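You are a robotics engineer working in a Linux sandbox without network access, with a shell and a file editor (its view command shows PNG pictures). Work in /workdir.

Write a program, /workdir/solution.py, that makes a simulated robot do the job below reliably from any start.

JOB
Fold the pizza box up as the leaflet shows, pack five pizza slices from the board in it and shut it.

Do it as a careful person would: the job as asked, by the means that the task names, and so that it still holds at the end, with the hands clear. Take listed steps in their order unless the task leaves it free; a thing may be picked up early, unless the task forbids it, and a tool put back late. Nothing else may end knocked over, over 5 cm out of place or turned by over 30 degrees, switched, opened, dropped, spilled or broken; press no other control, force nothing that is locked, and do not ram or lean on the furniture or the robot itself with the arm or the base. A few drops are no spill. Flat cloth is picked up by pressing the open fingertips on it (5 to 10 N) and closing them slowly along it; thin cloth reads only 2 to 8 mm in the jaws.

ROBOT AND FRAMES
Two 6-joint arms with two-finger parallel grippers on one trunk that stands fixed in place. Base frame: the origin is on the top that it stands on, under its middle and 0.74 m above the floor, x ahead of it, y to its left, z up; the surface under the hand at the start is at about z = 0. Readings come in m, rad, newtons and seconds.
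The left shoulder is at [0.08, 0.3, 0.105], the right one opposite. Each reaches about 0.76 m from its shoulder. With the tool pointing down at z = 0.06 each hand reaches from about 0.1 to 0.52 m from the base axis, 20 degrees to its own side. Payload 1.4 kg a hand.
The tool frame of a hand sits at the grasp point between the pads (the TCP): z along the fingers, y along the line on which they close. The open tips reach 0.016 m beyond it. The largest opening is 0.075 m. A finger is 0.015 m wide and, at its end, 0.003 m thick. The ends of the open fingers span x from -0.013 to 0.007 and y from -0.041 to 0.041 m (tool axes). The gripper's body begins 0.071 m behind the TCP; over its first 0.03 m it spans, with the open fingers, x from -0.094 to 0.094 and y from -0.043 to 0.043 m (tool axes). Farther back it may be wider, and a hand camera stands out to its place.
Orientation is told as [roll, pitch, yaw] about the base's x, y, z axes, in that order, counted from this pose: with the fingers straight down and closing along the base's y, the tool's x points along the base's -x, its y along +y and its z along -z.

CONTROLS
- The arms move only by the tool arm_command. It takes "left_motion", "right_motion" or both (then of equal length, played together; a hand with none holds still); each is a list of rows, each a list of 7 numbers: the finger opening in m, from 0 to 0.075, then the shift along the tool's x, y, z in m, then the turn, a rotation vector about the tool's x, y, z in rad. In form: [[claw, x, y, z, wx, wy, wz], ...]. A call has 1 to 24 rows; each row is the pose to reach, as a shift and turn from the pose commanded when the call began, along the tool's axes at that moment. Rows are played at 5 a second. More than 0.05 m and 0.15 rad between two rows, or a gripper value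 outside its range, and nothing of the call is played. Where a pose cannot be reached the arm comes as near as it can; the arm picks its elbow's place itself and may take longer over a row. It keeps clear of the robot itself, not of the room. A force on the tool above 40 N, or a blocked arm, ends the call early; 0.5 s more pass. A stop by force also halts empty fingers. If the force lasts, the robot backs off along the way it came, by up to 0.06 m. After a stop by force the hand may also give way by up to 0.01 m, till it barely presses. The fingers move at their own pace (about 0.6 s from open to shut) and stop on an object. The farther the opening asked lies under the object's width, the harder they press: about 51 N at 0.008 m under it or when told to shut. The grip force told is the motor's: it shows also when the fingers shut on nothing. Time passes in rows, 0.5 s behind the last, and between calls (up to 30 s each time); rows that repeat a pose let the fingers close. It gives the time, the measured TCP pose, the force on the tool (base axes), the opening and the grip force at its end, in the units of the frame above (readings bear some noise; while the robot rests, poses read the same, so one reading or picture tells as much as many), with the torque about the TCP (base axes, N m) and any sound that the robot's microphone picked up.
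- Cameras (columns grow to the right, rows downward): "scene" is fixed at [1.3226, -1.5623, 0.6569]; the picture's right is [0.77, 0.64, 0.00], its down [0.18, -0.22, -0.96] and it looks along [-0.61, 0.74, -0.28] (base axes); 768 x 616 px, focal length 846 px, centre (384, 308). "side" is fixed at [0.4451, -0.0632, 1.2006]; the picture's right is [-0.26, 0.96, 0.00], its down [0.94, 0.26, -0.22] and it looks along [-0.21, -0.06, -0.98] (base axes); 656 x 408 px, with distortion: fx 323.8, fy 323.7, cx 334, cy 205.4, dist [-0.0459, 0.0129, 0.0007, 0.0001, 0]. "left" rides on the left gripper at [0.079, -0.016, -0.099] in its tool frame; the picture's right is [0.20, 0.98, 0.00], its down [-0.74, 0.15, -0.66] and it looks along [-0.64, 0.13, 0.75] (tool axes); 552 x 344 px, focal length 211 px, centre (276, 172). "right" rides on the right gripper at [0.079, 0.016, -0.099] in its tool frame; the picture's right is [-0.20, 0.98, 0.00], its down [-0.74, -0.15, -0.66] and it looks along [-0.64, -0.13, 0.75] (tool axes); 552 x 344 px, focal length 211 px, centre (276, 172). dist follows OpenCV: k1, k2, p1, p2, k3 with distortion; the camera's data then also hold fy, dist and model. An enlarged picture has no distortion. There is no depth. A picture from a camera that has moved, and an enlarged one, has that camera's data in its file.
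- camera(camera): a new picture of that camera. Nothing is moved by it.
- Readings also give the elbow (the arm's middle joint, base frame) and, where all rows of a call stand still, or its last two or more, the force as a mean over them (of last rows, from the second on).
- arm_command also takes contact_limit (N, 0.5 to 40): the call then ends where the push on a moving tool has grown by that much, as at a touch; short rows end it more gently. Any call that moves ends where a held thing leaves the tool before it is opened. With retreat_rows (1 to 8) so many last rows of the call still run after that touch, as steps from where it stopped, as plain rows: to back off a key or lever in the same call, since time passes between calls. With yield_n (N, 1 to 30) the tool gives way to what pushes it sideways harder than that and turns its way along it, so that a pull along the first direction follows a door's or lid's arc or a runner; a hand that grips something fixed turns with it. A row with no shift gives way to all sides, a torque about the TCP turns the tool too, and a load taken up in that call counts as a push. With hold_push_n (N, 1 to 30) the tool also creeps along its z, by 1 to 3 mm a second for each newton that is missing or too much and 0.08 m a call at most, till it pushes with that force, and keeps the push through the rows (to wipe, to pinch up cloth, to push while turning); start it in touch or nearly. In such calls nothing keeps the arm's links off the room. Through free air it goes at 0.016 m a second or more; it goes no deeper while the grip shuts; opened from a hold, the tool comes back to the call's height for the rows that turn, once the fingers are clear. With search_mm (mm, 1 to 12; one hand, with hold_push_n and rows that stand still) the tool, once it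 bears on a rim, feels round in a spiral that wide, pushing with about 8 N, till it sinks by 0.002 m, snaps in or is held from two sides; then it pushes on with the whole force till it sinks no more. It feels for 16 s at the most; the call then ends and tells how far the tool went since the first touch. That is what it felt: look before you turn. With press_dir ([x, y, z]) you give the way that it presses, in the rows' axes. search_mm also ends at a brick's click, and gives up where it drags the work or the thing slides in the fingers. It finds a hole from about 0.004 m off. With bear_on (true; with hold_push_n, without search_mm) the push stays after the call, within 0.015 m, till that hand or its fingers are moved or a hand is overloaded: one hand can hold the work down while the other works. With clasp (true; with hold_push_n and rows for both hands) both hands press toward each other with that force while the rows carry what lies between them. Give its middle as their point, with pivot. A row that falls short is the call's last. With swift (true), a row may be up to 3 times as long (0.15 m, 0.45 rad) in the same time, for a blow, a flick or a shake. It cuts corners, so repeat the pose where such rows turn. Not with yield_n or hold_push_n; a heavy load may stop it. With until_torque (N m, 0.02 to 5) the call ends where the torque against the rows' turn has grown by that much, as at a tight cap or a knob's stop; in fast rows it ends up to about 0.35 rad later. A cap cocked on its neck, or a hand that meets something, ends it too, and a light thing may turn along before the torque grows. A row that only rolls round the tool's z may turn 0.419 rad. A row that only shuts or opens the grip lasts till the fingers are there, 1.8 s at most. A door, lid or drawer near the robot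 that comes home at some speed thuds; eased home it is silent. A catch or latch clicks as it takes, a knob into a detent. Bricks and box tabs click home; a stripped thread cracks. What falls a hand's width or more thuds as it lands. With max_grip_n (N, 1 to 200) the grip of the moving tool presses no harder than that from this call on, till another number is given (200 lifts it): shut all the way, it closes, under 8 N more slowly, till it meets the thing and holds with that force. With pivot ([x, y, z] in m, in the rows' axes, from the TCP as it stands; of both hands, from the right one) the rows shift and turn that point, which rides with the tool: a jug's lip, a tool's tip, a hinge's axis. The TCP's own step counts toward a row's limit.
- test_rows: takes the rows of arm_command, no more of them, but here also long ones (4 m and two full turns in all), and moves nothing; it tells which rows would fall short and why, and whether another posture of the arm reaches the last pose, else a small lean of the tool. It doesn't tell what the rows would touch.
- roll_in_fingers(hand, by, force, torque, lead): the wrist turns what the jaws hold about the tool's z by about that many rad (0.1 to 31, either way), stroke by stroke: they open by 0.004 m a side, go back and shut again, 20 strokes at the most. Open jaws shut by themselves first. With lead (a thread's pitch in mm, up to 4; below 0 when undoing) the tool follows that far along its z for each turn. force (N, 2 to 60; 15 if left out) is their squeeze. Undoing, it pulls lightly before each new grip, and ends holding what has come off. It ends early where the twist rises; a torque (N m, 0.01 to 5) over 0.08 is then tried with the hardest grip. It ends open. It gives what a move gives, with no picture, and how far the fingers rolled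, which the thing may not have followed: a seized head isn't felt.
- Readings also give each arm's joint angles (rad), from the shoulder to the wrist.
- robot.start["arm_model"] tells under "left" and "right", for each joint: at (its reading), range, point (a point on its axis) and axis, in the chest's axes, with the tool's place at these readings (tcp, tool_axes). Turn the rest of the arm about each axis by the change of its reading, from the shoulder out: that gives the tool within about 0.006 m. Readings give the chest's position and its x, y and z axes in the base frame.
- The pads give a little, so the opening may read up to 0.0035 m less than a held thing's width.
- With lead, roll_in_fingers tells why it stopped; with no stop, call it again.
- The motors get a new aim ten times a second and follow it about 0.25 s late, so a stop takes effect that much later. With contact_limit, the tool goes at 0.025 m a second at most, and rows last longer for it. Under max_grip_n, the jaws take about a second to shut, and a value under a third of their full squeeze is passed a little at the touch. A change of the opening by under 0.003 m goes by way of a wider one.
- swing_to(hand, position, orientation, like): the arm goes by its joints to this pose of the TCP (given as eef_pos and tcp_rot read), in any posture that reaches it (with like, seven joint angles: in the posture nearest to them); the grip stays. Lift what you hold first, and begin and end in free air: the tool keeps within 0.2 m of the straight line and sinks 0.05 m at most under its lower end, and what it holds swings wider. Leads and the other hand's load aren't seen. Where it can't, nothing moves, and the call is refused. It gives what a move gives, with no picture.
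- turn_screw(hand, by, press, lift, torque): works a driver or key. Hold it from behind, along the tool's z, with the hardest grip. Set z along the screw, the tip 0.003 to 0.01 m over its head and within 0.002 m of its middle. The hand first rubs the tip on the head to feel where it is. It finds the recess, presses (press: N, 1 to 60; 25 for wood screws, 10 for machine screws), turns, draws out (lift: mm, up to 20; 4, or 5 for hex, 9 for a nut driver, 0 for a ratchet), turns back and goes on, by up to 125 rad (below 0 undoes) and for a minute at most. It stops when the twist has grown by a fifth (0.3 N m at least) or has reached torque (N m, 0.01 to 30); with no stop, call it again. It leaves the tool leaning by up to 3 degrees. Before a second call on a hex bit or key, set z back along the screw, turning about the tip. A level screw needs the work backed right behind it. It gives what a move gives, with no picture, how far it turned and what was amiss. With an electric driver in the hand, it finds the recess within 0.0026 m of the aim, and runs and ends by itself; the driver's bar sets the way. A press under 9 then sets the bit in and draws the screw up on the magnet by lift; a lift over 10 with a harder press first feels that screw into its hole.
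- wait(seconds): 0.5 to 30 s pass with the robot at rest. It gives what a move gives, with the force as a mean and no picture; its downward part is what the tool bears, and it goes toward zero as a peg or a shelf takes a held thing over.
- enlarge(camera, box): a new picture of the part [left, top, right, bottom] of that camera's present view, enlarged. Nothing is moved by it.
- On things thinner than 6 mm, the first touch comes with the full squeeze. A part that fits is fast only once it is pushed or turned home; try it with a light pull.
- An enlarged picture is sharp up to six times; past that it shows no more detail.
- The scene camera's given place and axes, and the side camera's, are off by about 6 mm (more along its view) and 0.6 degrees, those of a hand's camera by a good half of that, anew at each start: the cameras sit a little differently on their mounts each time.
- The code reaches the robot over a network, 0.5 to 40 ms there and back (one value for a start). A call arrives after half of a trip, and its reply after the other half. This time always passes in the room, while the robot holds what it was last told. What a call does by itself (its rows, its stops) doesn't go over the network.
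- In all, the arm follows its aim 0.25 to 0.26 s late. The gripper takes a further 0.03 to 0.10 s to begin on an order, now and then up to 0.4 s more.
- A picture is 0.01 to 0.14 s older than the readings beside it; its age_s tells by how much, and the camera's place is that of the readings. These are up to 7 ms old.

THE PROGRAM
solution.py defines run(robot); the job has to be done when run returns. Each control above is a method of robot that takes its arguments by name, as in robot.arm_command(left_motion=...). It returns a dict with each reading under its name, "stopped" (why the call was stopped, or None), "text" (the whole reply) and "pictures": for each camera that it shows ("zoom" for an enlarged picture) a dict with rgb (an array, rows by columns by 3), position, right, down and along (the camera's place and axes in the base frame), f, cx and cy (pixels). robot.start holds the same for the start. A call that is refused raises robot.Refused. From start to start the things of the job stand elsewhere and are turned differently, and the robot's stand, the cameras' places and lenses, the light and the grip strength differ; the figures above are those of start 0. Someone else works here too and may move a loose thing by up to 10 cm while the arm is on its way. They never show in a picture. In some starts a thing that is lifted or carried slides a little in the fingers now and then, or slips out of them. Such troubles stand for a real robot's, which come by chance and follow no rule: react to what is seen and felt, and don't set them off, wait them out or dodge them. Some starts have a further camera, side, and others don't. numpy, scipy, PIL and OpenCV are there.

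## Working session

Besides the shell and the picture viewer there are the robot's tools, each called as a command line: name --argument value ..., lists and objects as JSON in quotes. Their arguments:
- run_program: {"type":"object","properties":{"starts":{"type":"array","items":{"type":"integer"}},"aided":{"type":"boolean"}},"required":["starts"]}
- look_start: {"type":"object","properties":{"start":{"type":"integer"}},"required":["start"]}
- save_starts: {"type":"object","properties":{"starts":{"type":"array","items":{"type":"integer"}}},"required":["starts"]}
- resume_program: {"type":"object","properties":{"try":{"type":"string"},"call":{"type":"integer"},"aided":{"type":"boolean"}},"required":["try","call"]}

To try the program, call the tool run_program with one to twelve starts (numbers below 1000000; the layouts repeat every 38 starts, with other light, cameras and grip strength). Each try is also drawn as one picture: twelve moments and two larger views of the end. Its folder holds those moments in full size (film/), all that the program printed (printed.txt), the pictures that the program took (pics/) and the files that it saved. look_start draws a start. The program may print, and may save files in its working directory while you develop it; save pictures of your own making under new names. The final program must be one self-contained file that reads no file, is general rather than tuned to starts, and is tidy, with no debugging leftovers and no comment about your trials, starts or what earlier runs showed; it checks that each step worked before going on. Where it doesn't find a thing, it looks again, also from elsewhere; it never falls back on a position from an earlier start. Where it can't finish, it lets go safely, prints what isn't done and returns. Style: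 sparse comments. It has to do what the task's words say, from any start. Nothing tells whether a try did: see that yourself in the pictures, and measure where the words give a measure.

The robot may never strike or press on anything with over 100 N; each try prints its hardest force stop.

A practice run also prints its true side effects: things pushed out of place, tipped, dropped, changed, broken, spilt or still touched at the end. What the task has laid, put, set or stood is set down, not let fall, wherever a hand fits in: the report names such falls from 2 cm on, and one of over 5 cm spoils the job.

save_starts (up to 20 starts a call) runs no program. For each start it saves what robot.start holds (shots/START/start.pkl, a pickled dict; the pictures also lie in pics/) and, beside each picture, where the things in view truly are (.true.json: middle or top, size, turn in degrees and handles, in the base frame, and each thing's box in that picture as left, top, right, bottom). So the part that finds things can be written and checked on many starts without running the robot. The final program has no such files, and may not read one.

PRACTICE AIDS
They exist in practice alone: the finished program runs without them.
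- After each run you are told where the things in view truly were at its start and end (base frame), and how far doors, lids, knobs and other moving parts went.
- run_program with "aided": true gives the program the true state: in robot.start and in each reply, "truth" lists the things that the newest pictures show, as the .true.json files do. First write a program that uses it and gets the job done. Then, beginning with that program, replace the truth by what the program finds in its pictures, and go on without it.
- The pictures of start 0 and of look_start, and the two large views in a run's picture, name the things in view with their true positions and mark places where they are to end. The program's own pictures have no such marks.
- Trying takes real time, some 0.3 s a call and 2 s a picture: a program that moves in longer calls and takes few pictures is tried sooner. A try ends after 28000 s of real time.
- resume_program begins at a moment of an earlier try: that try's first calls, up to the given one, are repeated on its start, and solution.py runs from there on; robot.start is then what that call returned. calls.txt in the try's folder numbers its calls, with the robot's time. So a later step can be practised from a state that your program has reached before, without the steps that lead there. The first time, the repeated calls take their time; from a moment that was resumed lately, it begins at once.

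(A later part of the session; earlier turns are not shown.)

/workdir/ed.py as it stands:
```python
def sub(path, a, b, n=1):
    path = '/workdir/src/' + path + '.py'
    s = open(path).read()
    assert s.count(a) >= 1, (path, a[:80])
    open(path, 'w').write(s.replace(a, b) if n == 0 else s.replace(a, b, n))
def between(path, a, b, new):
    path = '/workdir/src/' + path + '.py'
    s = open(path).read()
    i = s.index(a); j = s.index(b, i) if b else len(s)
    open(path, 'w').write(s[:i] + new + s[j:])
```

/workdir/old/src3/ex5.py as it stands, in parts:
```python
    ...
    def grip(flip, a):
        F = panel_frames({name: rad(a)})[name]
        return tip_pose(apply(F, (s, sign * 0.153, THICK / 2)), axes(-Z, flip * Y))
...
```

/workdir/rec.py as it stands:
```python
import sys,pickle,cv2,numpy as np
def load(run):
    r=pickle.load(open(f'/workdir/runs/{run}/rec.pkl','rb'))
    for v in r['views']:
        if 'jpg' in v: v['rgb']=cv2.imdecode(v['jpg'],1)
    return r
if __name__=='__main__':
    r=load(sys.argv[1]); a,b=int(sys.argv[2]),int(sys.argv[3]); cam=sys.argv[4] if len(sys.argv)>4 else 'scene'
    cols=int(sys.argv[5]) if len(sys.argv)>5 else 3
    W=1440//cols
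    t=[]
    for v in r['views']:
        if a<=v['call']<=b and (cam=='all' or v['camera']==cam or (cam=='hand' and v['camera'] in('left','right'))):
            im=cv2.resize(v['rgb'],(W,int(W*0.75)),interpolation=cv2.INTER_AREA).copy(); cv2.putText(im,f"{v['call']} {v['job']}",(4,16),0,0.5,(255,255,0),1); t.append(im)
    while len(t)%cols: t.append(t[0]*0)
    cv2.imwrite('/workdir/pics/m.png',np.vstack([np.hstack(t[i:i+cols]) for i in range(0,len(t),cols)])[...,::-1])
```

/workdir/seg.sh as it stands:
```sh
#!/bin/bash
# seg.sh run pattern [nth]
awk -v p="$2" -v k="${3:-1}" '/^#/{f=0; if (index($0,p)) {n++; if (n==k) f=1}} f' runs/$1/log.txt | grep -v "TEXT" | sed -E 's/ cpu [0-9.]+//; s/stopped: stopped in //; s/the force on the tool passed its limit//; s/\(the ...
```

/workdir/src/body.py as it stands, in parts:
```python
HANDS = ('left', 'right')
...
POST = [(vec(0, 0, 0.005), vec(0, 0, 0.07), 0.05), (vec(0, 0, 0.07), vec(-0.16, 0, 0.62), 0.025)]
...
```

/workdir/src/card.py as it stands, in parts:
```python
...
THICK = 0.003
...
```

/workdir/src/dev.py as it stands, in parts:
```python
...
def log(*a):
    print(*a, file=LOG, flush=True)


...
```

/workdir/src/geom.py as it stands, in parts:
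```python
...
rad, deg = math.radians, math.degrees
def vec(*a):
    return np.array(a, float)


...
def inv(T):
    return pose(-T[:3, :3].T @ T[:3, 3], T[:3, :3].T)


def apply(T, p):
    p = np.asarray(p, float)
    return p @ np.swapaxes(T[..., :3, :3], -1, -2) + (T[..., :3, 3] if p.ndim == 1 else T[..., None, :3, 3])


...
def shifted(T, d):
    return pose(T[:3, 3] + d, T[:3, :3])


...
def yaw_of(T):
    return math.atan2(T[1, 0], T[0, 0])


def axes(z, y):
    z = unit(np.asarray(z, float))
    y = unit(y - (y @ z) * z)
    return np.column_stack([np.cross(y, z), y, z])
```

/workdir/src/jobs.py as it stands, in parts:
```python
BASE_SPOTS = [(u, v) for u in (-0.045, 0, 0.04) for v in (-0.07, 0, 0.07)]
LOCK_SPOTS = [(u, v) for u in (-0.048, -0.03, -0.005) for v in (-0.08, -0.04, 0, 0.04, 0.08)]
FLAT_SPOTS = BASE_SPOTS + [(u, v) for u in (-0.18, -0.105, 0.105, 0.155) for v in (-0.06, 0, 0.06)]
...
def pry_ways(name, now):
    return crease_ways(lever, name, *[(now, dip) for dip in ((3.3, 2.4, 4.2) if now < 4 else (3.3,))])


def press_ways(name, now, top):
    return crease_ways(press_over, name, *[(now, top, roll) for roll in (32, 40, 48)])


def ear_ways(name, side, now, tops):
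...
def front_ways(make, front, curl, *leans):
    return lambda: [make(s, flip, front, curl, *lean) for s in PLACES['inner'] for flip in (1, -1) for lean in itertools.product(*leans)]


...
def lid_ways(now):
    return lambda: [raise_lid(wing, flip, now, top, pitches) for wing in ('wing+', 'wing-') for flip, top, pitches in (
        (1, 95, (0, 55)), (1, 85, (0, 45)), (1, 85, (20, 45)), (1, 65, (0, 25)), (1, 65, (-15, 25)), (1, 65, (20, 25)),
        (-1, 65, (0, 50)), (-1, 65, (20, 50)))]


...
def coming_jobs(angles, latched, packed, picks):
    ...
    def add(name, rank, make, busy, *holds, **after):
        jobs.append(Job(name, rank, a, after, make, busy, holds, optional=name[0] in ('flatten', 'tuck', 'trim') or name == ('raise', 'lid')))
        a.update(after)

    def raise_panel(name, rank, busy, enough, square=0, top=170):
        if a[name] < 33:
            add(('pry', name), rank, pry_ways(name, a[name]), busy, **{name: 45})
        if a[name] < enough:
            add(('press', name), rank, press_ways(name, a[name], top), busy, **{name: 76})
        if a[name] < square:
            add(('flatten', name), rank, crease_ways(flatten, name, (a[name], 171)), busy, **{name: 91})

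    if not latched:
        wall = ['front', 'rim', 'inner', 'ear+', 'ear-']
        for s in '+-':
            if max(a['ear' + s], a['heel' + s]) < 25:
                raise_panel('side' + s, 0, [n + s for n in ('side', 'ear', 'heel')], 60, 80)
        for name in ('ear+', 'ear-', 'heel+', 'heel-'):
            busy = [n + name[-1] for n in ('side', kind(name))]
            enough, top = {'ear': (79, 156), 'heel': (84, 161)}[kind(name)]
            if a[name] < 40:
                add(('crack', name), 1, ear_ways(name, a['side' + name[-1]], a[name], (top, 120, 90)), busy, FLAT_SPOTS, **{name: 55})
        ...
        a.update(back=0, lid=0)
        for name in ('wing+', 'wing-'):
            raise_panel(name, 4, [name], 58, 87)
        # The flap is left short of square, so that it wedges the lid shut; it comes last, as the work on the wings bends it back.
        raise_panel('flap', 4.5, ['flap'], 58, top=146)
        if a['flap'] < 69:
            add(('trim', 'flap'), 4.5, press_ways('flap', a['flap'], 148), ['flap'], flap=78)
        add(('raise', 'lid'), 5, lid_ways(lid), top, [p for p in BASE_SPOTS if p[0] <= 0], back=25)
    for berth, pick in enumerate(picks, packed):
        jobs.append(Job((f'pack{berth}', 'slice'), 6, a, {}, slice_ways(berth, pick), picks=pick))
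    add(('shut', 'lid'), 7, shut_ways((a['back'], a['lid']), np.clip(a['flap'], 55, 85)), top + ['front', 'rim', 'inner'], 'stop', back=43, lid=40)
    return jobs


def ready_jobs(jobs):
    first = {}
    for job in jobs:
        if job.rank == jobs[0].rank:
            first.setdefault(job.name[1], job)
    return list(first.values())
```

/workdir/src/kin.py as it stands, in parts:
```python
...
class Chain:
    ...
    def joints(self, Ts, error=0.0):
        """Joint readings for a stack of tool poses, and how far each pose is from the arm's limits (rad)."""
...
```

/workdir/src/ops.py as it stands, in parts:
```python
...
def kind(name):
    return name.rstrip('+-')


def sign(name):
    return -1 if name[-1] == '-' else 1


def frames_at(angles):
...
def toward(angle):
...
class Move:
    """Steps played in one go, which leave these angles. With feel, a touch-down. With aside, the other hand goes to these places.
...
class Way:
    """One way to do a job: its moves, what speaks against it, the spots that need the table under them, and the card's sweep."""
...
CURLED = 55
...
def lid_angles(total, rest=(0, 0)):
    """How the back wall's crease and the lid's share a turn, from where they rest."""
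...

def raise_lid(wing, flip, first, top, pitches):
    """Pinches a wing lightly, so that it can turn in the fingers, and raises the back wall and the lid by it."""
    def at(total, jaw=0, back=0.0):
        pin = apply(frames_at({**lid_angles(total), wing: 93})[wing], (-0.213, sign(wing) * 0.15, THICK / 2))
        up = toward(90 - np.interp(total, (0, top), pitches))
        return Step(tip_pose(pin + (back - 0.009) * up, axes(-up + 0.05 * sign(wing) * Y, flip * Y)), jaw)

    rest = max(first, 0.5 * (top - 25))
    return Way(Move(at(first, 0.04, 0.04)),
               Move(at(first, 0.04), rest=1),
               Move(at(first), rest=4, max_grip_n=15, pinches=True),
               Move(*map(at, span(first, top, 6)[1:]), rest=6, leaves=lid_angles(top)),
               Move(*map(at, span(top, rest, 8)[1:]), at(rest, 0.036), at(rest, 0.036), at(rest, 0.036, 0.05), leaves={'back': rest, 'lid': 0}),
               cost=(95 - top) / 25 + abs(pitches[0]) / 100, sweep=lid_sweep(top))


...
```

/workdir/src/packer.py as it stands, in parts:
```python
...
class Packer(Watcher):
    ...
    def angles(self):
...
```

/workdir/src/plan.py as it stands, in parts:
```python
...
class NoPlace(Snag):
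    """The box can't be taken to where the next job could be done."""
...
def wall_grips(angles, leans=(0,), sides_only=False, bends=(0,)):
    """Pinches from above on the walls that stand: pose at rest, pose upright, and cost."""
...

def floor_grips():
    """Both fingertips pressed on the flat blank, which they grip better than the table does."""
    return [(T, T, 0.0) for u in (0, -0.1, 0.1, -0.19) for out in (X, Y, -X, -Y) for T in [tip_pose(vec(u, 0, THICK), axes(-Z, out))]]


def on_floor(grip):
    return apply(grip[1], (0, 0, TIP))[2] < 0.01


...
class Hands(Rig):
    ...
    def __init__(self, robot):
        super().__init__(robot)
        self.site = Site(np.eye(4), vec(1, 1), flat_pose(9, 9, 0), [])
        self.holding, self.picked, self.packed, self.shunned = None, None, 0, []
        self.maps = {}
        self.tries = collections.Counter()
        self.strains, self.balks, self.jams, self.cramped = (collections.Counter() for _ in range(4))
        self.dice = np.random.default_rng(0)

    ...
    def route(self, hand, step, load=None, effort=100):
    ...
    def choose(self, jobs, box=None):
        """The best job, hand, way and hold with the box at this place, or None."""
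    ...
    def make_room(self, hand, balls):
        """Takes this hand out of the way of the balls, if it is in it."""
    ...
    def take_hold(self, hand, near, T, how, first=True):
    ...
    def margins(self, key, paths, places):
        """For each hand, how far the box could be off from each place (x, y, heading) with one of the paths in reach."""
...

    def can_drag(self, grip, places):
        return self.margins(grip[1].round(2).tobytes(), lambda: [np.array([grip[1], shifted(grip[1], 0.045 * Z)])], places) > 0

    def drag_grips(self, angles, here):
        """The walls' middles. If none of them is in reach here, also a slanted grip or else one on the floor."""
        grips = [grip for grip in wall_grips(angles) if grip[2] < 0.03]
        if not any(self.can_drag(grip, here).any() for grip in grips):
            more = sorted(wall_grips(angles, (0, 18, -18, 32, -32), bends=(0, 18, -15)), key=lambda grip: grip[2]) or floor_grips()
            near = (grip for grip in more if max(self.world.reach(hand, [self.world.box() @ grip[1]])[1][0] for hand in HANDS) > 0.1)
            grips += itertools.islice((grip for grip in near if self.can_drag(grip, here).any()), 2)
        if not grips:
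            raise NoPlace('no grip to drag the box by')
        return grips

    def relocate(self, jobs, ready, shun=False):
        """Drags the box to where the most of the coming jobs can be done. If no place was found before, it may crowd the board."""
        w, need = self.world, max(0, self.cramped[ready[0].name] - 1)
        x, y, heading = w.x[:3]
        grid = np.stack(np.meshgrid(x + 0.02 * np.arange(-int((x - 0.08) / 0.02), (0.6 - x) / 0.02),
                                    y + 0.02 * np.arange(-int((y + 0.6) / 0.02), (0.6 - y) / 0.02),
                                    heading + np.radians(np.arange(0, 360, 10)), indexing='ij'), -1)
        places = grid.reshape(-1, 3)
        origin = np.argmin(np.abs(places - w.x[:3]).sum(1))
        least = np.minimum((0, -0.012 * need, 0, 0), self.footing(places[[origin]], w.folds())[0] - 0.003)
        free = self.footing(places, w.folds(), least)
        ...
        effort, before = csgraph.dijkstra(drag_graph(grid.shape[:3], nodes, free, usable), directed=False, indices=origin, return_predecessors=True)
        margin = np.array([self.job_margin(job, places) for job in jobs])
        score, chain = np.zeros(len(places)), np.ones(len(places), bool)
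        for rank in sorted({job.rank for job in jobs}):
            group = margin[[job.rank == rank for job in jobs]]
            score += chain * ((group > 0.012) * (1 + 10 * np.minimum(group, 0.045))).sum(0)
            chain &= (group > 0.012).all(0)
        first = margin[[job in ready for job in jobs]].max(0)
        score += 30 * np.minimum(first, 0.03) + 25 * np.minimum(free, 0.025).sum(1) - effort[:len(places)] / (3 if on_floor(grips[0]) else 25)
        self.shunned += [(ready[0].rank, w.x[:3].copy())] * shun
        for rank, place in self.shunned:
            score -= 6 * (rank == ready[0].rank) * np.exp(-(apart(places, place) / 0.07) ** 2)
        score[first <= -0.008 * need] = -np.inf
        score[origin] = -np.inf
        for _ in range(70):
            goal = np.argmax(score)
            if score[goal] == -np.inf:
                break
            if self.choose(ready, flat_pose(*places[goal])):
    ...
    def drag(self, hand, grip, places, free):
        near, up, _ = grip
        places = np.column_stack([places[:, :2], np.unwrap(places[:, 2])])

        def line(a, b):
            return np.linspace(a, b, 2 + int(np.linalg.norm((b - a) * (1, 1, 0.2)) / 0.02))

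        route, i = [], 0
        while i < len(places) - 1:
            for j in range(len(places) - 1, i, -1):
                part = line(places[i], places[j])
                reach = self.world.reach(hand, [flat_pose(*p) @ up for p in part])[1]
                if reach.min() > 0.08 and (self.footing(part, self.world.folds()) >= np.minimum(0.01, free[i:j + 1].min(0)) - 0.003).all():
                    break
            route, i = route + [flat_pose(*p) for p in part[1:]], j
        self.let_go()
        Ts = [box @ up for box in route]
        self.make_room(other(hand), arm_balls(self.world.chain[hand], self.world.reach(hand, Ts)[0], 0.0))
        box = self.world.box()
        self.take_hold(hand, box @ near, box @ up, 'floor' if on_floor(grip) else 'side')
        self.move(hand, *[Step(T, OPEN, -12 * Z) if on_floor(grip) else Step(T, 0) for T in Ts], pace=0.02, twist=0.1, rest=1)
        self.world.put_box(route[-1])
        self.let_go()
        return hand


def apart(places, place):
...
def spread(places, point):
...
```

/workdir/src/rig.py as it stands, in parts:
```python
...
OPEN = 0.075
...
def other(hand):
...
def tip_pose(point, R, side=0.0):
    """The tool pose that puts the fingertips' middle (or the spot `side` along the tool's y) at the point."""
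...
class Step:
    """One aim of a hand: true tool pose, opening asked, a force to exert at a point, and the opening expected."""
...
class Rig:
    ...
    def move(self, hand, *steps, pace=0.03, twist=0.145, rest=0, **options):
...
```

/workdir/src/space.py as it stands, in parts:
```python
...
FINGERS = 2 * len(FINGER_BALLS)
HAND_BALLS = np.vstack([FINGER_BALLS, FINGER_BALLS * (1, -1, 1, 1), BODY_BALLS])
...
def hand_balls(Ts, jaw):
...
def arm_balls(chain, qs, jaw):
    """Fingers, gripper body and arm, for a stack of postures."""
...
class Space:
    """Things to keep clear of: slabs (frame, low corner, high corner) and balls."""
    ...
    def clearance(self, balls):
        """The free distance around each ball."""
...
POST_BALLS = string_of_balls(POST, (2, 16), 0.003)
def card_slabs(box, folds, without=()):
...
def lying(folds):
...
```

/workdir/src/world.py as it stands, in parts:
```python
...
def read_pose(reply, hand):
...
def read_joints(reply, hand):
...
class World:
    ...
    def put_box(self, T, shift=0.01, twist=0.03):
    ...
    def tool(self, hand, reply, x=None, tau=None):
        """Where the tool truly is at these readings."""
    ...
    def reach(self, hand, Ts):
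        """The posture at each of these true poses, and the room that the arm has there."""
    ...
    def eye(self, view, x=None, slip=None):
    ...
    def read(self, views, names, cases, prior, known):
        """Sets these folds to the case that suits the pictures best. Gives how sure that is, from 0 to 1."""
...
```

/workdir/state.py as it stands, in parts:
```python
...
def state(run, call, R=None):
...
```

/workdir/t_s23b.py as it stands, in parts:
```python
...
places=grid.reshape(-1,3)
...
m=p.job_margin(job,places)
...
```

```bash
cd /workdir && ./seg.sh 053_start124 "# ('raise', 'lid" 1 | sed -E 's/ e=[-0-9,]+//'; grep -o "heel[+-]=[0-9]*" runs/053_start124/log.txt | tr '\n' ' '; echo; grep -o "wing[+-]=[0-9]*" runs/053_start124/log.txt | head -50| tr '\n' ' '; echo;  grep -o "back=[0-9]*" runs/053_start124/log.txt | tr '\n' ' '; echo; python3 rec.py 053_start124 500 506 all 3; cp pics/m.png pics/m1.png; python3 rec.py 053_start124 598 626 scene 3; python3 -c "
import cv2,numpy as np
a=cv2.imread('pics/m1.png')[:360];b=cv2.imread('pics/m.png')[:360];cv2.imwrite('pics/m.png',np.vstack([a,b]))"; grep "TEXT" runs/053_start117/log.txt | grep -i "reach\|short" | cut -c1-330 | head -5
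```

```text
# ('raise', 'lid') right cost 1.2 call 489 t=894
  hold l tip=-44,-67,2 w=0 F=-4,5,22 g=44 box=270,45,2 -224 t0 
   check 2 moved -0,-1,0 err -11,2,0
  r tip=-211,122,20 w=40 F=-0,-0,1 g=0 
  r tip=-212,121,20 w=2 F=0,1,2 g=19 wing+=93
  r tip=-118,123,122 w=3 F=1,-4,-7 g=16 box=263,47,14 -227 t6 back=21 heel-=78 lid=48 wing+=87
  r tip=-192,115,112 w=36 F=1,-1,-0 g=0 box=272,33,2 -222 t0 back=2 wing+=94
   study risc back:2/1.00
   look 259,36,138 err -13,3,-0 -> flap=70 lid=16 
   pizza 5 calls 3 board 560,278 err -6,4 [12, 12, 12, 12, 12]
heel-= heel-= heel-= heel-=0 heel+= heel-=160 heel-=87 heel-=88 heel+=0 heel+=90 heel+=46 heel+=47 heel+=160 heel+=86 heel+=86 heel-=76 heel-=77 heel+=83 heel-=78 heel+=134 heel-=124 heel-=79 heel+=86 heel-=118 heel+=85 heel-=87 heel-=83 heel-=86 heel+=134 heel+=136 heel+=142 heel+=146 heel+=151 heel+=157 heel+=152 heel+=144 heel+=90 heel+=91 heel+=128 heel+=91 heel-=91 heel-=90 
wing-=26 wing-=25 wing-=116 wing-=57 wing-=56 wing-=154 wing-=88 wing-=89 wing+=8 wing+=8 wing+=60 wing+=38 wing+=36 wing+=150 wing+=90 wing+=90 wing-=85 wing-=161 wing-=93 wing+=87 wing-=92 wing+=172 wing+=97 wing+=97 wing-=89 wing+=93 wing+=93 wing+=87 wing+=94 wing+=113 wing+=141 wing-=139 wing+=131 wing+=112 wing-=109 wing+=110 wing-=108 wing+=97 wing-=93 wing+=108 wing+=123 wing+=97 wing-=108 wing-=124 wing-=93 wing+=107 wing+=137 wing+=128 wing+=97 wing+=102 
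back=21 back=2 back=10 back=10 back=13 back=14 back=12 back=36 
   TEXT left hand out of reach, approached as far as the arm can: row 10 (row 10: the arm would meet the robot's body; short by 0.002 m and 0.052 rad)
   TEXT right hand out of reach, approached as far as the arm can: row 1 (row 1: the arm would meet the robot's body; short by 0.006 m and 0.0 rad)
   TEXT right hand out of reach, approached as far as the arm can: row 1 (row 1: the arm would meet the robot's body; short by 0.006 m and 0.0 rad)
   TEXT right hand out of reach, approached as far as the arm can: row 1 (row 1: the arm would meet the robot's body; short by 0.005 m and 0.0 rad)
   TEXT right hand out of reach, approached as far as the arm can: row 1 (row 1: the arm would meet the robot's body; short by 0.006 m and 0.0 rad)
```

View /workdir/pics/m.png

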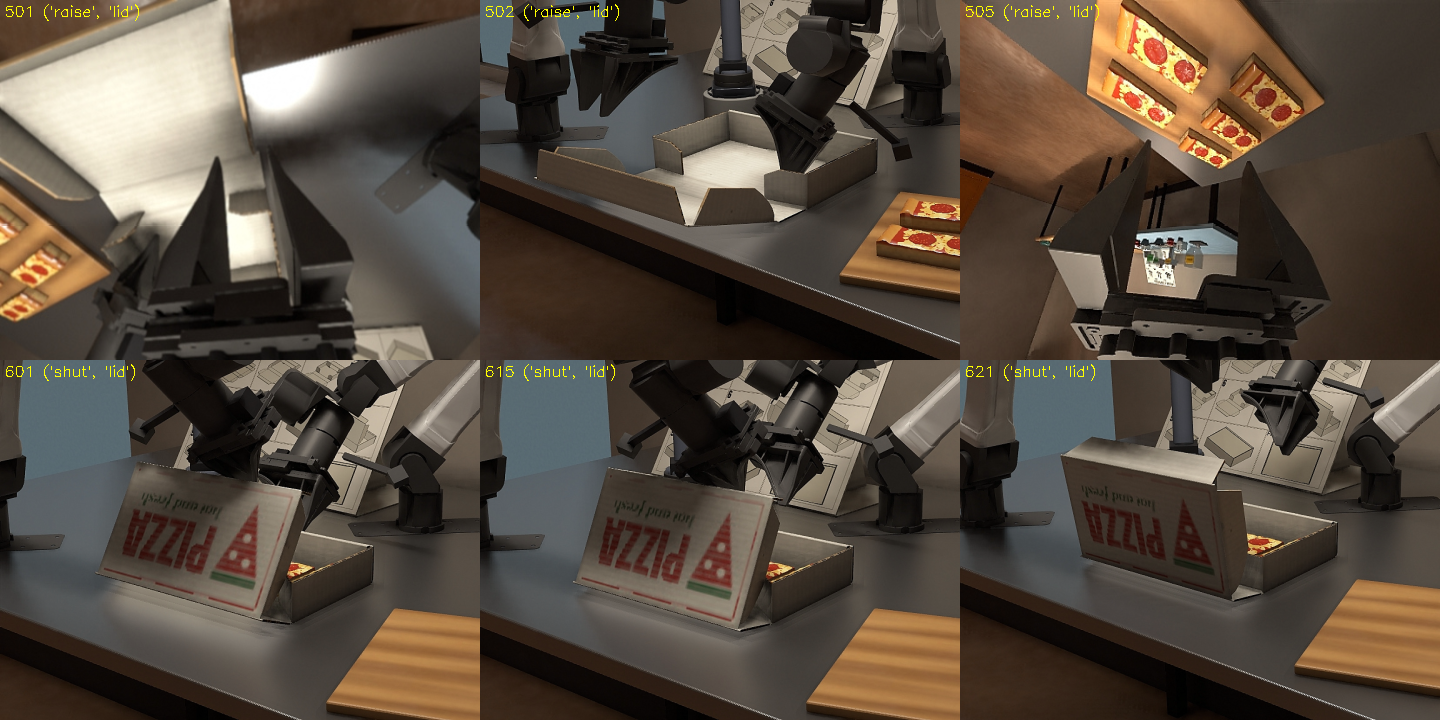

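```bash
cd /workdir && cat > t_heel.py <<'E'
import re,glob,sys
for f in sorted(glob.glob('runs/05[23]_*/log.txt')+glob.glob('runs/04[789]_*/log.txt')):
    T={};E={};job='';out='';hist=[];lock=False
    for l in open(f):
        if l[0]=='#':
            if "'raise', 'lid'" in job and 'drag' not in job: out+=f" -> est back {E.get('back')} lid {E.get('lid')}"
            job=l
            if "'raise', 'lid'" in l and 'drag' not in l: out+=f" | true {T.get('heel+')},{T.get('heel-')} est {E.get('heel+')},{E.get('heel-')} c{l.split('cost ')[1][:3]}"
        D=E if l.startswith('   look') else T if ' tip=' in l else None
        if D is not None:
            for k,v in re.findall(r'([a-z]+[+-]?)=(-?\d+)(?= |$)',l):
                if D is T and k[:4]=='heel' and 80<T.get(k,0)<100 and int(v)<81: hist.append(k+':'+v+job[2:22])
                D[k]=int(v)
            if D is T and "'raise', 'lid'" in job and 'drag' not in job and re.search(r'w=[1-4] ',l) and 'back=' in l: out+=f" peak {T.get('back')},{T.get('lid')} "+(re.search(r' t\d+',l) or [''])[0]
    if out: print(f[5:-8],out,hist)
E
python3 t_heel.py; python3 - <<'E'
exec(open('/workdir/state.py').read())
R=pickle.load(open('/workdir/runs/053_start117/rec.pkl','rb'))
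p=state('053_start117',166,R)
n=0
for r in R['record']:
    if 225<r['reply']['time']<300:
        h='left' if 'left_motion' in r['args'] or r['args'].get('hand')=='left' else 'right'
        ks=[k for k in r['reply'] if 'reach' in k]
        q=read_joints(r['reply'],h); T=read_pose(r['reply'],h)
        c=Space(balls=POST_BALLS).clearance(arm_balls(p.world.chain[h],q,r['reply'][h+'_width']))
        Tt=p.world.tool(h,r['reply']); c2=Space(balls=POST_BALLS).clearance(arm_balls(p.world.chain[h],p.world.chain[h].joints([Tt])[0][0],0.04))
        if ks or c.min()<0.03: print(round(r['reply']['time']),r['name'],h,T[:3,3]*1e3,'post',round(c.min()*1e3),c.argmin(),'true',round(c2.min()*1e3),bool(ks))
print(POST,len(HAND_BALLS),FINGERS)
E
cat src/site.py | head -40
```

```text
047_start0  | true 87,89 est 87,89 c1.4 -> est back 19 lid None []
047_start10  | true 87,87 est 87,88 c1.4 peak 52,5  t0 -> est back 17 lid 0 []
047_start12  | true 88,87 est 89,87 c1.2 peak 61,3  t0 -> est back 19 lid None ["heel+:46('crack', 'heel+') r"]
047_start14  | true 89,88 est 90,85 c1.2 peak 61,4  t0 -> est back 19 lid None []
047_start17  | true 87,88 est 87,89 c1.2 peak 60,3  -> est back 18 lid None []
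047_start19  | true 94,88 est 94,87 c1.2 peak 59,4  -> est back 19 lid None ["heel+:46('crack', 'heel+') r"]
047_start2  | true 87,90 est 87,89 c1.2 peak 60,4  t0 -> est back 18 lid None []
047_start3  | true 87,92 est 87,93 c1.4 peak 51,None  t3 -> est back 16 lid 0 ["heel-:46('crack', 'heel-') l"]
047_start44  | true 88,90 est 87,90 c1.2 peak 61,None  t1 -> est back 18 lid None ["heel-:45('crack', 'heel-') l"]
047_start5  | true 88,91 est 88,91 c1.2 peak 57,None  t1 -> est back 19 lid None []
048_start39  | true 87,90 est 88,88 c1.2 peak 60,3  t0 -> est back 19 lid None []
048_start42  | true 88,88 est 89,87 c1.4 -> est back 15 lid None []
048_start45  | true 88,86 est 86,86 c1.2 -> est back 17 lid None []
048_start46  | true 85,87 est 87,87 c1.2 peak 60,4  t0 -> est back 20 lid None []
048_start47  | true 92,87 est 92,87 c1.4 peak 48,None  t4 -> est back 14 lid None ["heel+:46('crack', 'heel+') r"]
048_start48  | true 87,91 est 87,91 c1.4 peak 48,8  t0 -> est back 16 lid None ["heel-:46('crack', 'heel-') l"]
048_start49  | true 86,87 est 84,87 c1.4 peak 61,3  t1 -> est back 20 lid None []
048_start53  | true 86,87 est 87,87 c1.2 peak 54,None  t1 -> est back 17 lid None ["heel+:46('crack', 'heel+') r"]
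048_start54  | true 87,88 est 87,87 c1.4 peak 52,None  t2 -> est back 16 lid 0 []
048_start55  | true 87,90 est 87,89 c1.4 -> est back 14 lid None []
048_start56  | true 90,87 est 88,85 c1.4 peak 55,0  t0 -> est back 18 lid None []
049_start20  | true 90,87 est 89,86 c1.4 peak 42,12  t2 -> est back 12 lid 0 | true 90,87 est 89,86 c1.4 peak 59,-1  t1 -> est back 20 lid 0 []
049_start21  | true 87,88 est 87,87 c1.2 peak 62,3  t0 -> est back 20 lid None []
049_start22  | true 85,87 est 87,86 c1.4 peak 60,3  t0 -> est back 19 lid 0 []
049_start24  | true 85,84 est 87,84 c1.2 peak 62,2  -> est back 18 lid None []
049_start25  | true 86,88 est 86,88 c1.4 peak 50,8  t1 -> est back 16 lid 0 []
049_start26  | true 90,88 est 91,87 c1.4 peak 50,None  t2 -> est back 16 lid None []
049_start42  | true 87,87 est 87,87 c1.2 peak 60,3  t0 -> est back 18 lid None []
049_start47  | true 92,87 est 92,85 c1.2 peak 60,2  t0 -> est back 19 lid None ["heel+:46('crack', 'heel+') r"]
049_start51  | true 86,87 est 88,86 c1.2 peak 58,5  t0 -> est back 18 lid None []
049_start56  | true 87,89 est 87,86 c1.4 peak 58,None  -> est back 19 lid None ["heel-:46('crack', 'heel-') r"]
052_start58  | true 92,92 est 92,91 c1.2 peak 64,2  t1 -> est back 20 lid 0 []
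052_start59  | true 84,86 est 84,87 c1.2 peak 59,4  -> est back 19 lid None ["heel+:45('crack', 'heel+') r"]
052_start61  | true 86,87 est 87,87 c1.4 peak 57,None  t2 -> est back 19 lid None []
052_start62  | true 87,90 est 87,90 c1.2 -> est back 19 lid 0 []
052_start80  | true 89,88 est 90,87 c1.2 peak 60,4  -> est back 20 lid None ["heel+:46('crack', 'heel+') r"]
052_start84  | true 86,87 est 86,88 c1.4 peak 49,4  t3 -> est back 14 lid None ["heel+:46('crack', 'heel+') r"]
052_start89  | true 87,86 est 88,87 c1.2 peak 62,2  -> est back 20 lid None []
052_start91  | true 87,91 est 87,91 c1.2 peak 59,4  t0 -> est back 20 lid None []
052_start94  | true 86,89 est 87,89 c1.4 peak 54,None  t1 -> est back 18 lid 0 []
053_start114  | true 87,91 est 87,91 c1.2 peak 59,5  -> est back 19 lid None []
053_start115  | true 88,88 est 87,87 c1.2 peak 62,2  t0 -> est back 20 lid None []
053_start116  | true 87,90 est 85,90 c1.2 peak 58,None  t0 -> est back 19 lid None []
053_start119  | true 86,88 est 88,88 c1.2 peak 60,None  t0 -> est back 20 lid None ["heel-:46('crack', 'heel-') r"]
053_start120  | true 88,90 est 87,89 c1.4 peak 52,None  t0 -> est back 17 lid None ["heel-:46('crack', 'heel-') l"]
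053_start121  | true 88,90 est 88,90 c1.2 peak 60,4  -> est back 19 lid None []
053_start123  | true 90,87 est 90,87 c1.2 peak 58,None  t0 -> est back 20 lid None ["heel+:45('crack', 'heel+') r"]
053_start124  | true 86,76 est 83,77 c1.2 peak 21,48  t6 -> est back None lid 16 ["heel+:46('crack', 'heel+') l", "heel-:76('lock', 'front') le"]
053_start125  | true 90,86 est 90,86 c1.4 -> est back 18 lid None ["heel-:44('crack', 'heel-') l", "heel+:46('crack', 'heel+') l"]
053_start140  | true 87,89 est 87,87 c1.4 peak 51,-4  t2 -> est back 16 lid None []
053_start141  | true 91,86 est 91,86 c1.4 peak 57,4  t1 -> est back 18 lid None []
235 arm_command left [178.7 -83.4  40. ] post 25 30 true 24 True
236 arm_command left [179.6 -87.8  43.5] post 27 30 true 26 False
237 arm_command left [167.4 -37.9  65.8] post 13 29 true 14 False
248 swing_to left [172.1 -58.6  91.2] post 24 29 true 22 False
263 arm_command right [ 76.1 168.6  91.3] post 21 58 true 8 False
263 arm_command right [ 76.2 164.3  79.4] post 21 58 true 8 True
264 arm_command right [ 77.6 163.   80. ] post 21 58 true 8 False
266 arm_command right [ 69.7 231.7 149.5] post 16 58 true 1 False
266 swing_to right [ 69.6 234.5 152.6] post 14 58 true -2 False
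282 arm_command right [ 77.7 169.4  91.8] post 22 58 true 9 False
283 arm_command right [ 77.5 164.5  79.5] post 22 58 true 9 True
284 arm_command right [ 79.6 161.4  80.3] post 22 58 true 9 False
285 arm_command right [ 70.8 242.1 152.1] post 15 58 true -1 False
286 swing_to right [ 70.9 240.4 155. ] post 14 58 true -1 False
[(array([0., 0., 0.]), array([0. , 0. , 0.1]), 0.05), (array([0. , 0. , 0.1]), array([-0.2,  0. ,  0.6]), 0.025)] 52 30


BOARD = vec(0.1175, 0.15, 0.012)
FEET = [(flat_pose(0.06, y, 0), vec(0.042, 0.102, 0.05)) for y in (0.3, -0.3)] + [(np.eye(4), vec(0.055, 0.055, 0.07))]
SLICE = vec(0.021, 0.0525, 0.02)


def outside(frame, half, xy):
    """The distance of points from a rectangle on the table; below zero inside it."""
    d = np.abs((xy[..., :2] - frame[:2, 3]) @ frame[:2, :2]) - half[:2]
    return np.linalg.norm(np.maximum(d, 0), axis=-1) + np.minimum(d.max(-1), 0)


class Site:
    """The table and what stands on it besides the box."""

    def __init__(self, table, half, board, slices):
        self.table, self.half, self.board, self.slices = table, half, board, slices

    def slabs(self):
        return [(self.board, BOARD * (-1, -1, 0), BOARD)] + [(T, SLICE * (-1, -1, 0), SLICE) for T in self.slices] + [
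            (foot, half * (-1, -1, 0), half) for foot, half in FEET[:2]]

    def support(self, xy):
        return -outside(self.table, self.half, xy)

    def room(self, xy, height):
        """The room to spare around points of the card that are at this height: to the board, the stand and the feet."""
        free = np.ones((len(xy), 3))
        free[:, 1] = xy[:, 0] - 0.09 + np.maximum(0, 0.42 - np.abs(xy[:, 1]))
        if height < 0.016:
            free[:, 0] = outside(self.board, BOARD, xy) - 0.015
        elif height < 0.04 and self.slices:
            free[:, 0] = np.min([outside(T, SLICE, xy) for T in self.slices], 0) - 0.012
        if height > 0.0045:
            free[:, 2] = np.min([outside(foot, half, xy) for foot, half in FEET], 0) - 0.02
        return free
```

```bash
cd /workdir && grep -c "SNAG out of reach" runs/05[23]_*/log.txt | grep -v ":0"; grep -h "SNAG" runs/05[23]_*/log.txt | cut -c1-40 | sed -E 's/row [0-9]+ \(.*//' | sort | uniq -c; for f in runs/053_*; do echo -n "$f $(head -1 $f/log.txt | grep -o "abort.*'") "; grep "^#" $f/log.txt | sed -E "s/# \('([a-z]+)[0-9]?', '([a-z]+).*/\1\2/" | sort | uniq -c | awk '{printf "%s:%s ", $2,$1}' | sed -E 's/(press[a-z]+|flatten[a-z]+|crack[a-z]+|tuck[a-z]+):[12] //g'; echo; done
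```

```text
runs/053_start116/log.txt:1
runs/053_start117/log.txt:40
      6 SNAG FORCED
      5 SNAG no place for the box
      1 SNAG no slice in the fingers
     41 SNAG out of reach
     38 SNAG stopped in 
      2 SNAG the box is not where it was
     14 SNAG the card does not yield
      5 SNAG the slice is not where it was
runs/053_start114  dragbox:9 flattenside:5 lockfront:1 packslice:5 pryflap:3 pryinner:1 pryside:8 prywing:8 raisefront:1 raiselid:1 shutlid:1 
runs/053_start115  dragbox:6 lockfront:1 packslice:6 pryflap:2 pryinner:2 pryside:5 prywing:3 raisefront:1 raiselid:1 shutlid:1 tuckear:3 
runs/053_start116 abort': 'pinch' dragbox:6 lockfront:2 packslice:5 pryflap:2 pryinner:2 pryside:4 prywing:4 raisefront:1 raiselid:1 shutlid:1 
runs/053_start117  dragbox:40 pryside:6 
runs/053_start119 abort': 'fold' dragbox:8 flattenwing:3 lockfront:2 packslice:6 pryflap:4 pryinner:2 pryside:6 prywing:4 raisefront:1 raiselid:1 shutlid:2 
runs/053_start120 abort': 'pinch' dragbox:14 flattenside:4 lockfront:2 packslice:5 pressside:3 pryflap:2 pryinner:2 pryside:7 prywing:6 raisefront:1 raiselid:1 shutlid:1 
runs/053_start121  dragbox:9 flattenside:3 flattenwing:3 lockfront:1 packslice:5 pryflap:2 pryinner:2 pryside:6 prywing:4 raisefront:1 raiselid:1 shutlid:1 
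runs/053_start123  dragbox:5 lockfront:1 packslice:5 pryflap:2 pryinner:2 pryside:7 prywing:5 raisefront:2 raiselid:1 shutlid:1 trimflap:1 
runs/053_start124 abort': 'pinch' dragbox:10 flattenside:3 lockfront:2 packslice:6 pryflap:2 pryinner:2 pryside:4 prywing:6 raisefront:1 raiselid:1 shutlid:8 trimflap:2 
runs/053_start125 abort': 'fold' dragbox:6 lockfront:2 packslice:5 pryflap:2 pryinner:1 pryside:6 prywing:2 raisefront:1 raiselid:1 shutlid:1 
runs/053_start140 abort': 'fold' dragbox:5 lockfront:2 packslice:6 pryflap:2 pryinner:1 pryside:7 prywing:5 raisefront:1 raiselid:1 shutlid:1 
runs/053_start141  dragbox:10 flattenside:5 lockfront:1 packslice:5 pryflap:2 pryinner:2 pryside:6 prywing:4 raisefront:1 raiselid:1 shutlid:1 tuckear:3 
```

```bash
cd /workdir && cat > edit54.py <<'E'
from ed import *
between('plan', "def floor_grips():", "def on_floor(", '''def floor_grips(angles, packed):
    """Both fingertips pressed on card that lies flat, which they grip better than the table does."""
    folds = {name: rad(a) for name, a in angles.items()}
    walls = Space(card_slabs(np.eye(4), folds, lying(folds)))
    Ts = [tip_pose(vec(u, v, THICK), axes(-Z, out)) for name, u in (('base', 0), ('back', -0.1), ('front', 0.1), ('lid', -0.19))
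          for v in (0, 0.06, -0.06) for out in (X, Y, -X, -Y) if name in lying(folds) and not packed]
    return [(T, T, 0.0) for T in Ts if walls.clearance(hand_balls(T, OPEN)).min() > 0.005]


''')
between('plan', "    def can_drag(self, grip, places):", "    def relocate(", '''    def can_drag(self, grip, places):
        """For each hand, the places at which it has this grip in reach, past the robot's stand, and hasn't failed with it."""
        key, spot = grip[1].round(2).tobytes(), spread(places, grip[1][:2, 3])
        good = self.margins(key, lambda: [np.array([grip[1], shifted(grip[1], 0.045 * Z)])], places) > 0
        for row, hand in zip(good, HANDS):
            foot = self.world.chain[hand].base
            nearest = foot + (spot - foot) * np.clip(-(spot - foot) @ foot / ((spot - foot) ** 2).sum(1), 0, 1)[:, None]
            row &= (np.linalg.norm(nearest, axis=1) > 0.095) & (np.linalg.norm(spot, axis=1) > 0.13)
            for place in self.fumbles[hand, key][1:]:
                row &= apart(places, place) > 0.03
        return good

    def drag_grips(self, angles, here):
        """The walls' middles. If none of them is in reach here, also a slanted grip or else one on the floor."""
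        grips = [grip for grip in wall_grips(angles) if grip[2] < 0.03]
        if not any(self.can_drag(grip, here).any() for grip in grips):
            more = sorted(wall_grips(angles, (0, 18, -18, 32, -32), bends=(0, 18, -15)), key=lambda grip: grip[2]) + floor_grips(angles, self.packed)
            near = (grip for grip in more if max(self.world.reach(hand, [self.world.box() @ grip[1]])[1][0] for hand in HANDS) > 0.1)
            grips += itertools.islice((grip for grip in near if self.can_drag(grip, here).any()), 2)
        if not grips:
            raise NoPlace('no grip to drag the box by')
        return grips

''')
sub('plan', "        self.maps = {}\n", "        self.maps, self.fumbles = {}, collections.defaultdict(list)\n")
sub('plan', " - effort[:len(places)] / (3 if on_floor(grips[0]) else 25)\n", " - effort[:len(places)] / (3 if on_floor(grips[0]) else 25)\n        score -= 50 * np.maximum(0, 0.2 - np.linalg.norm(places[:, :2], axis=1))\n")
sub('plan', '''        self.make_room(other(hand), arm_balls(self.world.chain[hand], self.world.reach(hand, Ts)[0], 0.0))
        box = self.world.box()
        self.take_hold(hand, box @ near, box @ up, 'floor' if on_floor(grip) else 'side')
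        self.move(hand, *[Step(T, OPEN, -12 * Z) if on_floor(grip) else Step(T, 0) for T in Ts], pace=0.02, twist=0.1, rest=1)
        self.world.put_box(route[-1])
''', '''        box, held = self.world.box(), False
        try:
            self.make_room(other(hand), arm_balls(self.world.chain[hand], self.world.reach(hand, Ts)[0], 0.0))
            self.take_hold(hand, box @ near, box @ up, 'floor' if on_floor(grip) else 'side')
            held = True
            self.move(hand, *[Step(T, OPEN, -12 * Z) if on_floor(grip) else Step(T, 0) for T in Ts], pace=0.02, twist=0.1, rest=1)
        except Snag:
            if held:
                self.world.put_box(self.tool(hand) @ inv(up))
            self.fumbles[hand, up.round(2).tobytes()].append(self.world.x[:3].copy())
            raise
        self.world.put_box(route[-1])
''')
between('ops', "def raise_lid(", "    return Way(Move(at(first, 0.04, 0.04))", '''def raise_lid(wing, flip, now, top, pitches):
    """Pinches a wing lightly, so that it can turn in the fingers, and raises the back wall and the lid by it."""
    def at(total, jaw=0, back=0.0):
        pin = apply(frames_at({**lid_angles(total, now), wing: 93})[wing], (-0.213, sign(wing) * 0.15, THICK / 2))
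        up = toward(90 - np.interp(total, (0, top), pitches))
        return Step(tip_pose(pin + (back - 0.009) * up, axes(-up + 0.05 * sign(wing) * Y, flip * Y)), jaw)

    cost, first, top = (95 - top) / 25 + abs(pitches[0]) / 100, sum(now), top + round(now[1] / 2)
    rest = max(first, 0.5 * (top - 25) + now[1] / 2)
''')
sub('ops', "rest=6, leaves=lid_angles(top)),", "rest=6, leaves=lid_angles(top, now)),")
sub('ops', "leaves={'back': rest, 'lid': 0}),\n               cost=(95 - top) / 25 + abs(pitches[0]) / 100, sweep", "leaves={'back': rest - now[1], 'lid': now[1]}),\n               cost=cost, sweep")
between('jobs', "    if not latched:\n", "    for berth, pick", '''    def turn_in(name, rank, enough, spots):
        side, top = 'side' + name[-1], {'ear': 156, 'heel': 161}[kind(name)]
        if a[name] < 40:
            add(('crack', name), rank, ear_ways(name, a[side], a[name], (top, 120, 90)), [side, name], spots, **{name: 55})
        if a[name] < enough:
            add(('tuck', name), rank, ear_ways(name, a[side], a[name], (top + 4 * (a[name] > 0.95 * enough),)), [side, name], spots, **{name: 87})

    wall, top = ['front', 'rim', 'inner', 'ear+', 'ear-'], ['back', 'lid', 'flap', 'wing+', 'wing-']
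    curl, lid = a['rim'] + a['inner'], (a['back'], a['lid']) if a['back'] + a['lid'] >= 12 else (a['back'] + a['lid'], 0)
    if not latched:
        for s in '+-':
            if max(a['ear' + s], a['heel' + s]) < 25:
                raise_panel('side' + s, 0, [n + s for n in ('side', 'ear', 'heel')], 60, 80)
        for name, enough in (('ear+', 79), ('ear-', 79), ('heel+', 84), ('heel-', 84)):
            turn_in(name, 1, enough, FLAT_SPOTS if a['front'] < 5 else BASE_SPOTS)
        if a['front'] < (38 if curl > CURLED else 26):
            if a['front'] < 5 and curl < 17:
                add(('pry', 'inner'), 2, pry_ways('inner', curl), wall[:3], rim=22)
            add(('raise', 'front'), 3, front_ways(raise_front, a['front'], a['rim'] + a['inner'], (30, 20)), wall,
                [p for p in BASE_SPOTS if p[0] >= 0], front=38, rim=25)
        add(('lock', 'front'), 3, front_ways(lock_front, a['front'], a['rim'] + a['inner'], (20, 8), (0, 14, -14, 26, -26)), wall,
            'side', LOCK_SPOTS, **dict.fromkeys(wall + ['side+', 'side-'], 90))
    if sum(lid) < 12:
        a.update(back=0, lid=0)
        for name in ('wing+', 'wing-'):
            raise_panel(name, 4, [name], 58, 87)
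        # The flap is left short of square, so that it wedges the lid shut; it comes last, as the work on the wings bends it back.
        raise_panel('flap', 4.5, ['flap'], 58, top=146)
        if a['flap'] < 69:
            add(('trim', 'flap'), 4.5, press_ways('flap', a['flap'], 148), ['flap'], flap=78)
    if lid[0] < 12:
        # A rear ear that has sprung out would block the back wall.
        for name in ('heel+', 'heel-'):
            turn_in(name, 4.8, 82, BASE_SPOTS)
        add(('raise', 'lid'), 5, lid_ways(lid), top, [p for p in BASE_SPOTS if p[0] <= 0], back=25)
''')
E
python3 edit54.py; grep -n "def lying" -A4 src/*.py; cat > t_54.py <<'E'
exec(open('state.py').read())
for run,call in eval(sys.argv[1]):
    p=state(run,call)
    jobs=p.jobs(); ready=ready_jobs(jobs); job=jobs[0]; print(job.name,len(job.ways),[j.name[0] for j in jobs[:4]],[len(j.ways) for j in jobs[:3]])
    c=p.choose(ready); print(c and (c[1],c[2].cost))
    if not c or '117' in run:
        p.drag=lambda *a: print('drag',a[0],on_floor(a[1]),a[2][0]*[1e3,1e3,57.3],a[2][-1]*[1e3,1e3,57.3])
        p.relocate(jobs,ready)
E
(python3 t_54.py "[('053_start117',128),('053_start117',166)]" > a.txt 2>&1 &); python3 t_54.py "[('053_start124',489),('053_start124',505)]"; sleep 15; cat a.txt
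```

```text
src/space.py:63:def lying(folds):
src/space.py-64-    return [name for name, T in panel_frames(folds).items() if apply(T, np.insert(PANELS[name]['outline'], 2, 0, 1))[:, 2].max() < 0.008]
src/space.py-65-
src/space.py-66-
src/space.py-67-def joint_path(postures, step=0.07):
('tuck', 'heel-') 12 ['tuck', 'raise', 'pack0', 'pack1'] [12, 16, 6]
('left', 0.0)
('tuck', 'heel-') 11 ['tuck', 'raise', 'pack0', 'pack1'] [11, 16, 6]
('left', 0.0)
```

```bash
cd /workdir && ./seg.sh 053_start119 "# ('shut" 1 | sed -E 's/ e=[-0-9,]+//' | head -30; grep -A3 "^# ('drag" runs/053_start120/log.txt | grep -v "hold\|study\|^--" | sed -E 's/ call.*//' | awk '{printf "%s%s", ($0 ~ /^#/ ? "\n" : " |"), $0}' | cut -c19-120; sleep 20; echo; cat a.txt
```

```text
# ('shut', 'lid') right cost 2.3 call 603 t=995
  hold l tip=85,6,29 w=0 F=0,2,1 g=45 
   check 1 moved -2,4,-0 err -0,2,0
  r tip=-246,40,57 w=75 F=5,0,-0 g=0 
  r tip=3,35,157 w=75 F=4,-3,2 g=0 box=265,31,10 -220 t6 back=89 lid=19
  r tip=13,38,128 w=75 F=2,-12,29 g=1 box=259,35,1 -220 t0 flap=74 lid=28
  l tip=111,20,35 w=0 F=-0,-1,0 g=45 
   row 3 (right hand):  at 57 N 
   study riscsi LOST
   study riscsiri back:39/1.00 flap:76/1.00
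   look 247,47,135 err 1,-0,0 -> back=39 lid=12 rim=85 

for ('pry', 'side-') |   to l  193,-19,299
for ('pry', 'side-') |   to r  115,-22,159
for ('pry', 'side-') |   to r  127,-25,160
for ('flatten', 'side+') |   to l  281,34,157
for ('pry', 'wing+') |   to l  269,127,411
for ('pry', 'wing+') |   to l  251,52,133
for ('pry', 'wing+') |   to l  267,90,412
for ('pry', 'wing+') |   to l  248,9,152
for ('pry', 'wing+') |   to l  285,112,420
for ('pry', 'wing+') |   to l  261,27,142
for ('pry', 'wing+') |   to l  277,88,410
for ('pry', 'wing+') |   to l  334,106,61
for ('raise', 'lid') |   to l  225,30,140
for ('shut', 'lid') |   to l  261,14,470

('pry', 'side+') 18 ['pry', 'press', 'flatten', 'crack'] [18, 18, 6]
None
drag left False [155.5 132.1  49.1] [275.5  52.1  69.1]
('pry', 'side+') 18 ['pry', 'press', 'flatten', 'crack'] [18, 18, 6]
None
drag left False [ 109.2   49.4 -163.6] [209.2 -10.6 176.4]
```

```bash
cd /workdir && grep -A4 "^# ('drag', 'box') for ('pry', 'wing" runs/053_start120/log.txt | grep "^#\|look" | cut -c1-90 | head -8; cat > t_55.py <<'E'
exec(open('state.py').read())
run=sys.argv[1]
R=pickle.load(open(f'runs/{run}/rec.pkl','rb'))
import re
calls=[int(re.search(r'call (\d+)',l)[1]) for l in open(f'runs/{run}/log.txt') if l.startswith("# ('drag', 'box') for ('pry', 'wing")]
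maps={}
for call in calls[int(sys.argv[2]):int(sys.argv[3])]:
    p=state(run,call,R); p.maps=maps
    jobs=p.jobs(); ready=ready_jobs(jobs); print(call,[j.name for j in ready],p.world.x[:3]*[1e3,1e3,57.3])
    old=p.choose; n=[]
    def ch(j,b):
        r=old(j,b); n.append(1)
        if r: print('  goal',len(n),b[:2,3]*1e3,round(deg(yaw_of(b))),r[0].name,r[1])
        return r
    p.choose=ch
    p.drag=lambda *a: print('  drag',a[0],a[1][1][:3,3]*1e3,a[2][-1]*[1e3,1e3,57.3])
    p.relocate(jobs,ready)
E
(python3 t_55.py 053_start120 3 6 > a.txt 2>&1 &); python3 t_55.py 053_start120 0 3; sleep 3; cat a.txt
```

```text
# ('drag', 'box') for ('pry', 'wing+') call 350 t=639 cpu 89
   look 267,126,52 err -10,0,-0 ->  
# ('drag', 'box') for ('pry', 'wing+') call 399 t=710 cpu 95
   look 247,50,132 err -10,-1,-0 ->  
# ('drag', 'box') for ('pry', 'wing+') call 406 t=725 cpu 99
   look 268,89,52 err -10,-0,0 ->  
# ('drag', 'box') for ('pry', 'wing+') call 412 t=738 cpu 103
   look 245,12,150 err -8,1,0 ->  
350 [('pry', 'wing+'), ('pry', 'wing-')] [303.4   7.3 153.6]
  goal 1 [263.4 127.3] 54 ('pry', 'wing-') right
  drag left [76.   0.  44.5] [263.4 127.3 413.6]
399 [('pry', 'wing+'), ('flatten', 'wing-')] [254.4 132.1  53.5]
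  goal 1 [274.4 112.1] 53 ('flatten', 'wing-') right
  drag left [76.   0.  44.5] [274.4 112.1  53.5]
406 [('pry', 'wing+')] [250.8  52.1 133.2]
  goal 9 [ 210.8 -107.9] -117 ('pry', 'wing+') left
  drag right [  0.  126.5  44.5] [ 210.8 -107.9  243.2]
412 [('pry', 'wing+'), ('flatten', 'wing-')] [267.3  90.3  51.7]
  goal 1 [267.3 110.3] 52 ('flatten', 'wing-') right
  drag left [76.   0.  44.5] [267.3 110.3  51.7]
419 [('pry', 'wing+')] [247.7   8.6 152.1]
  goal 7 [227.7 -91.4] -108 ('pry', 'wing+') left
  drag right [76.   0.  44.5] [227.7 -91.4 252.1]
425 [('pry', 'wing+'), ('flatten', 'wing-')] [284.9 111.5  60.1]
  goal 1 [284.9 111.5] 50 ('flatten', 'wing-') right
  drag left [76.   0.  44.5] [284.9 111.5 410.2]
```

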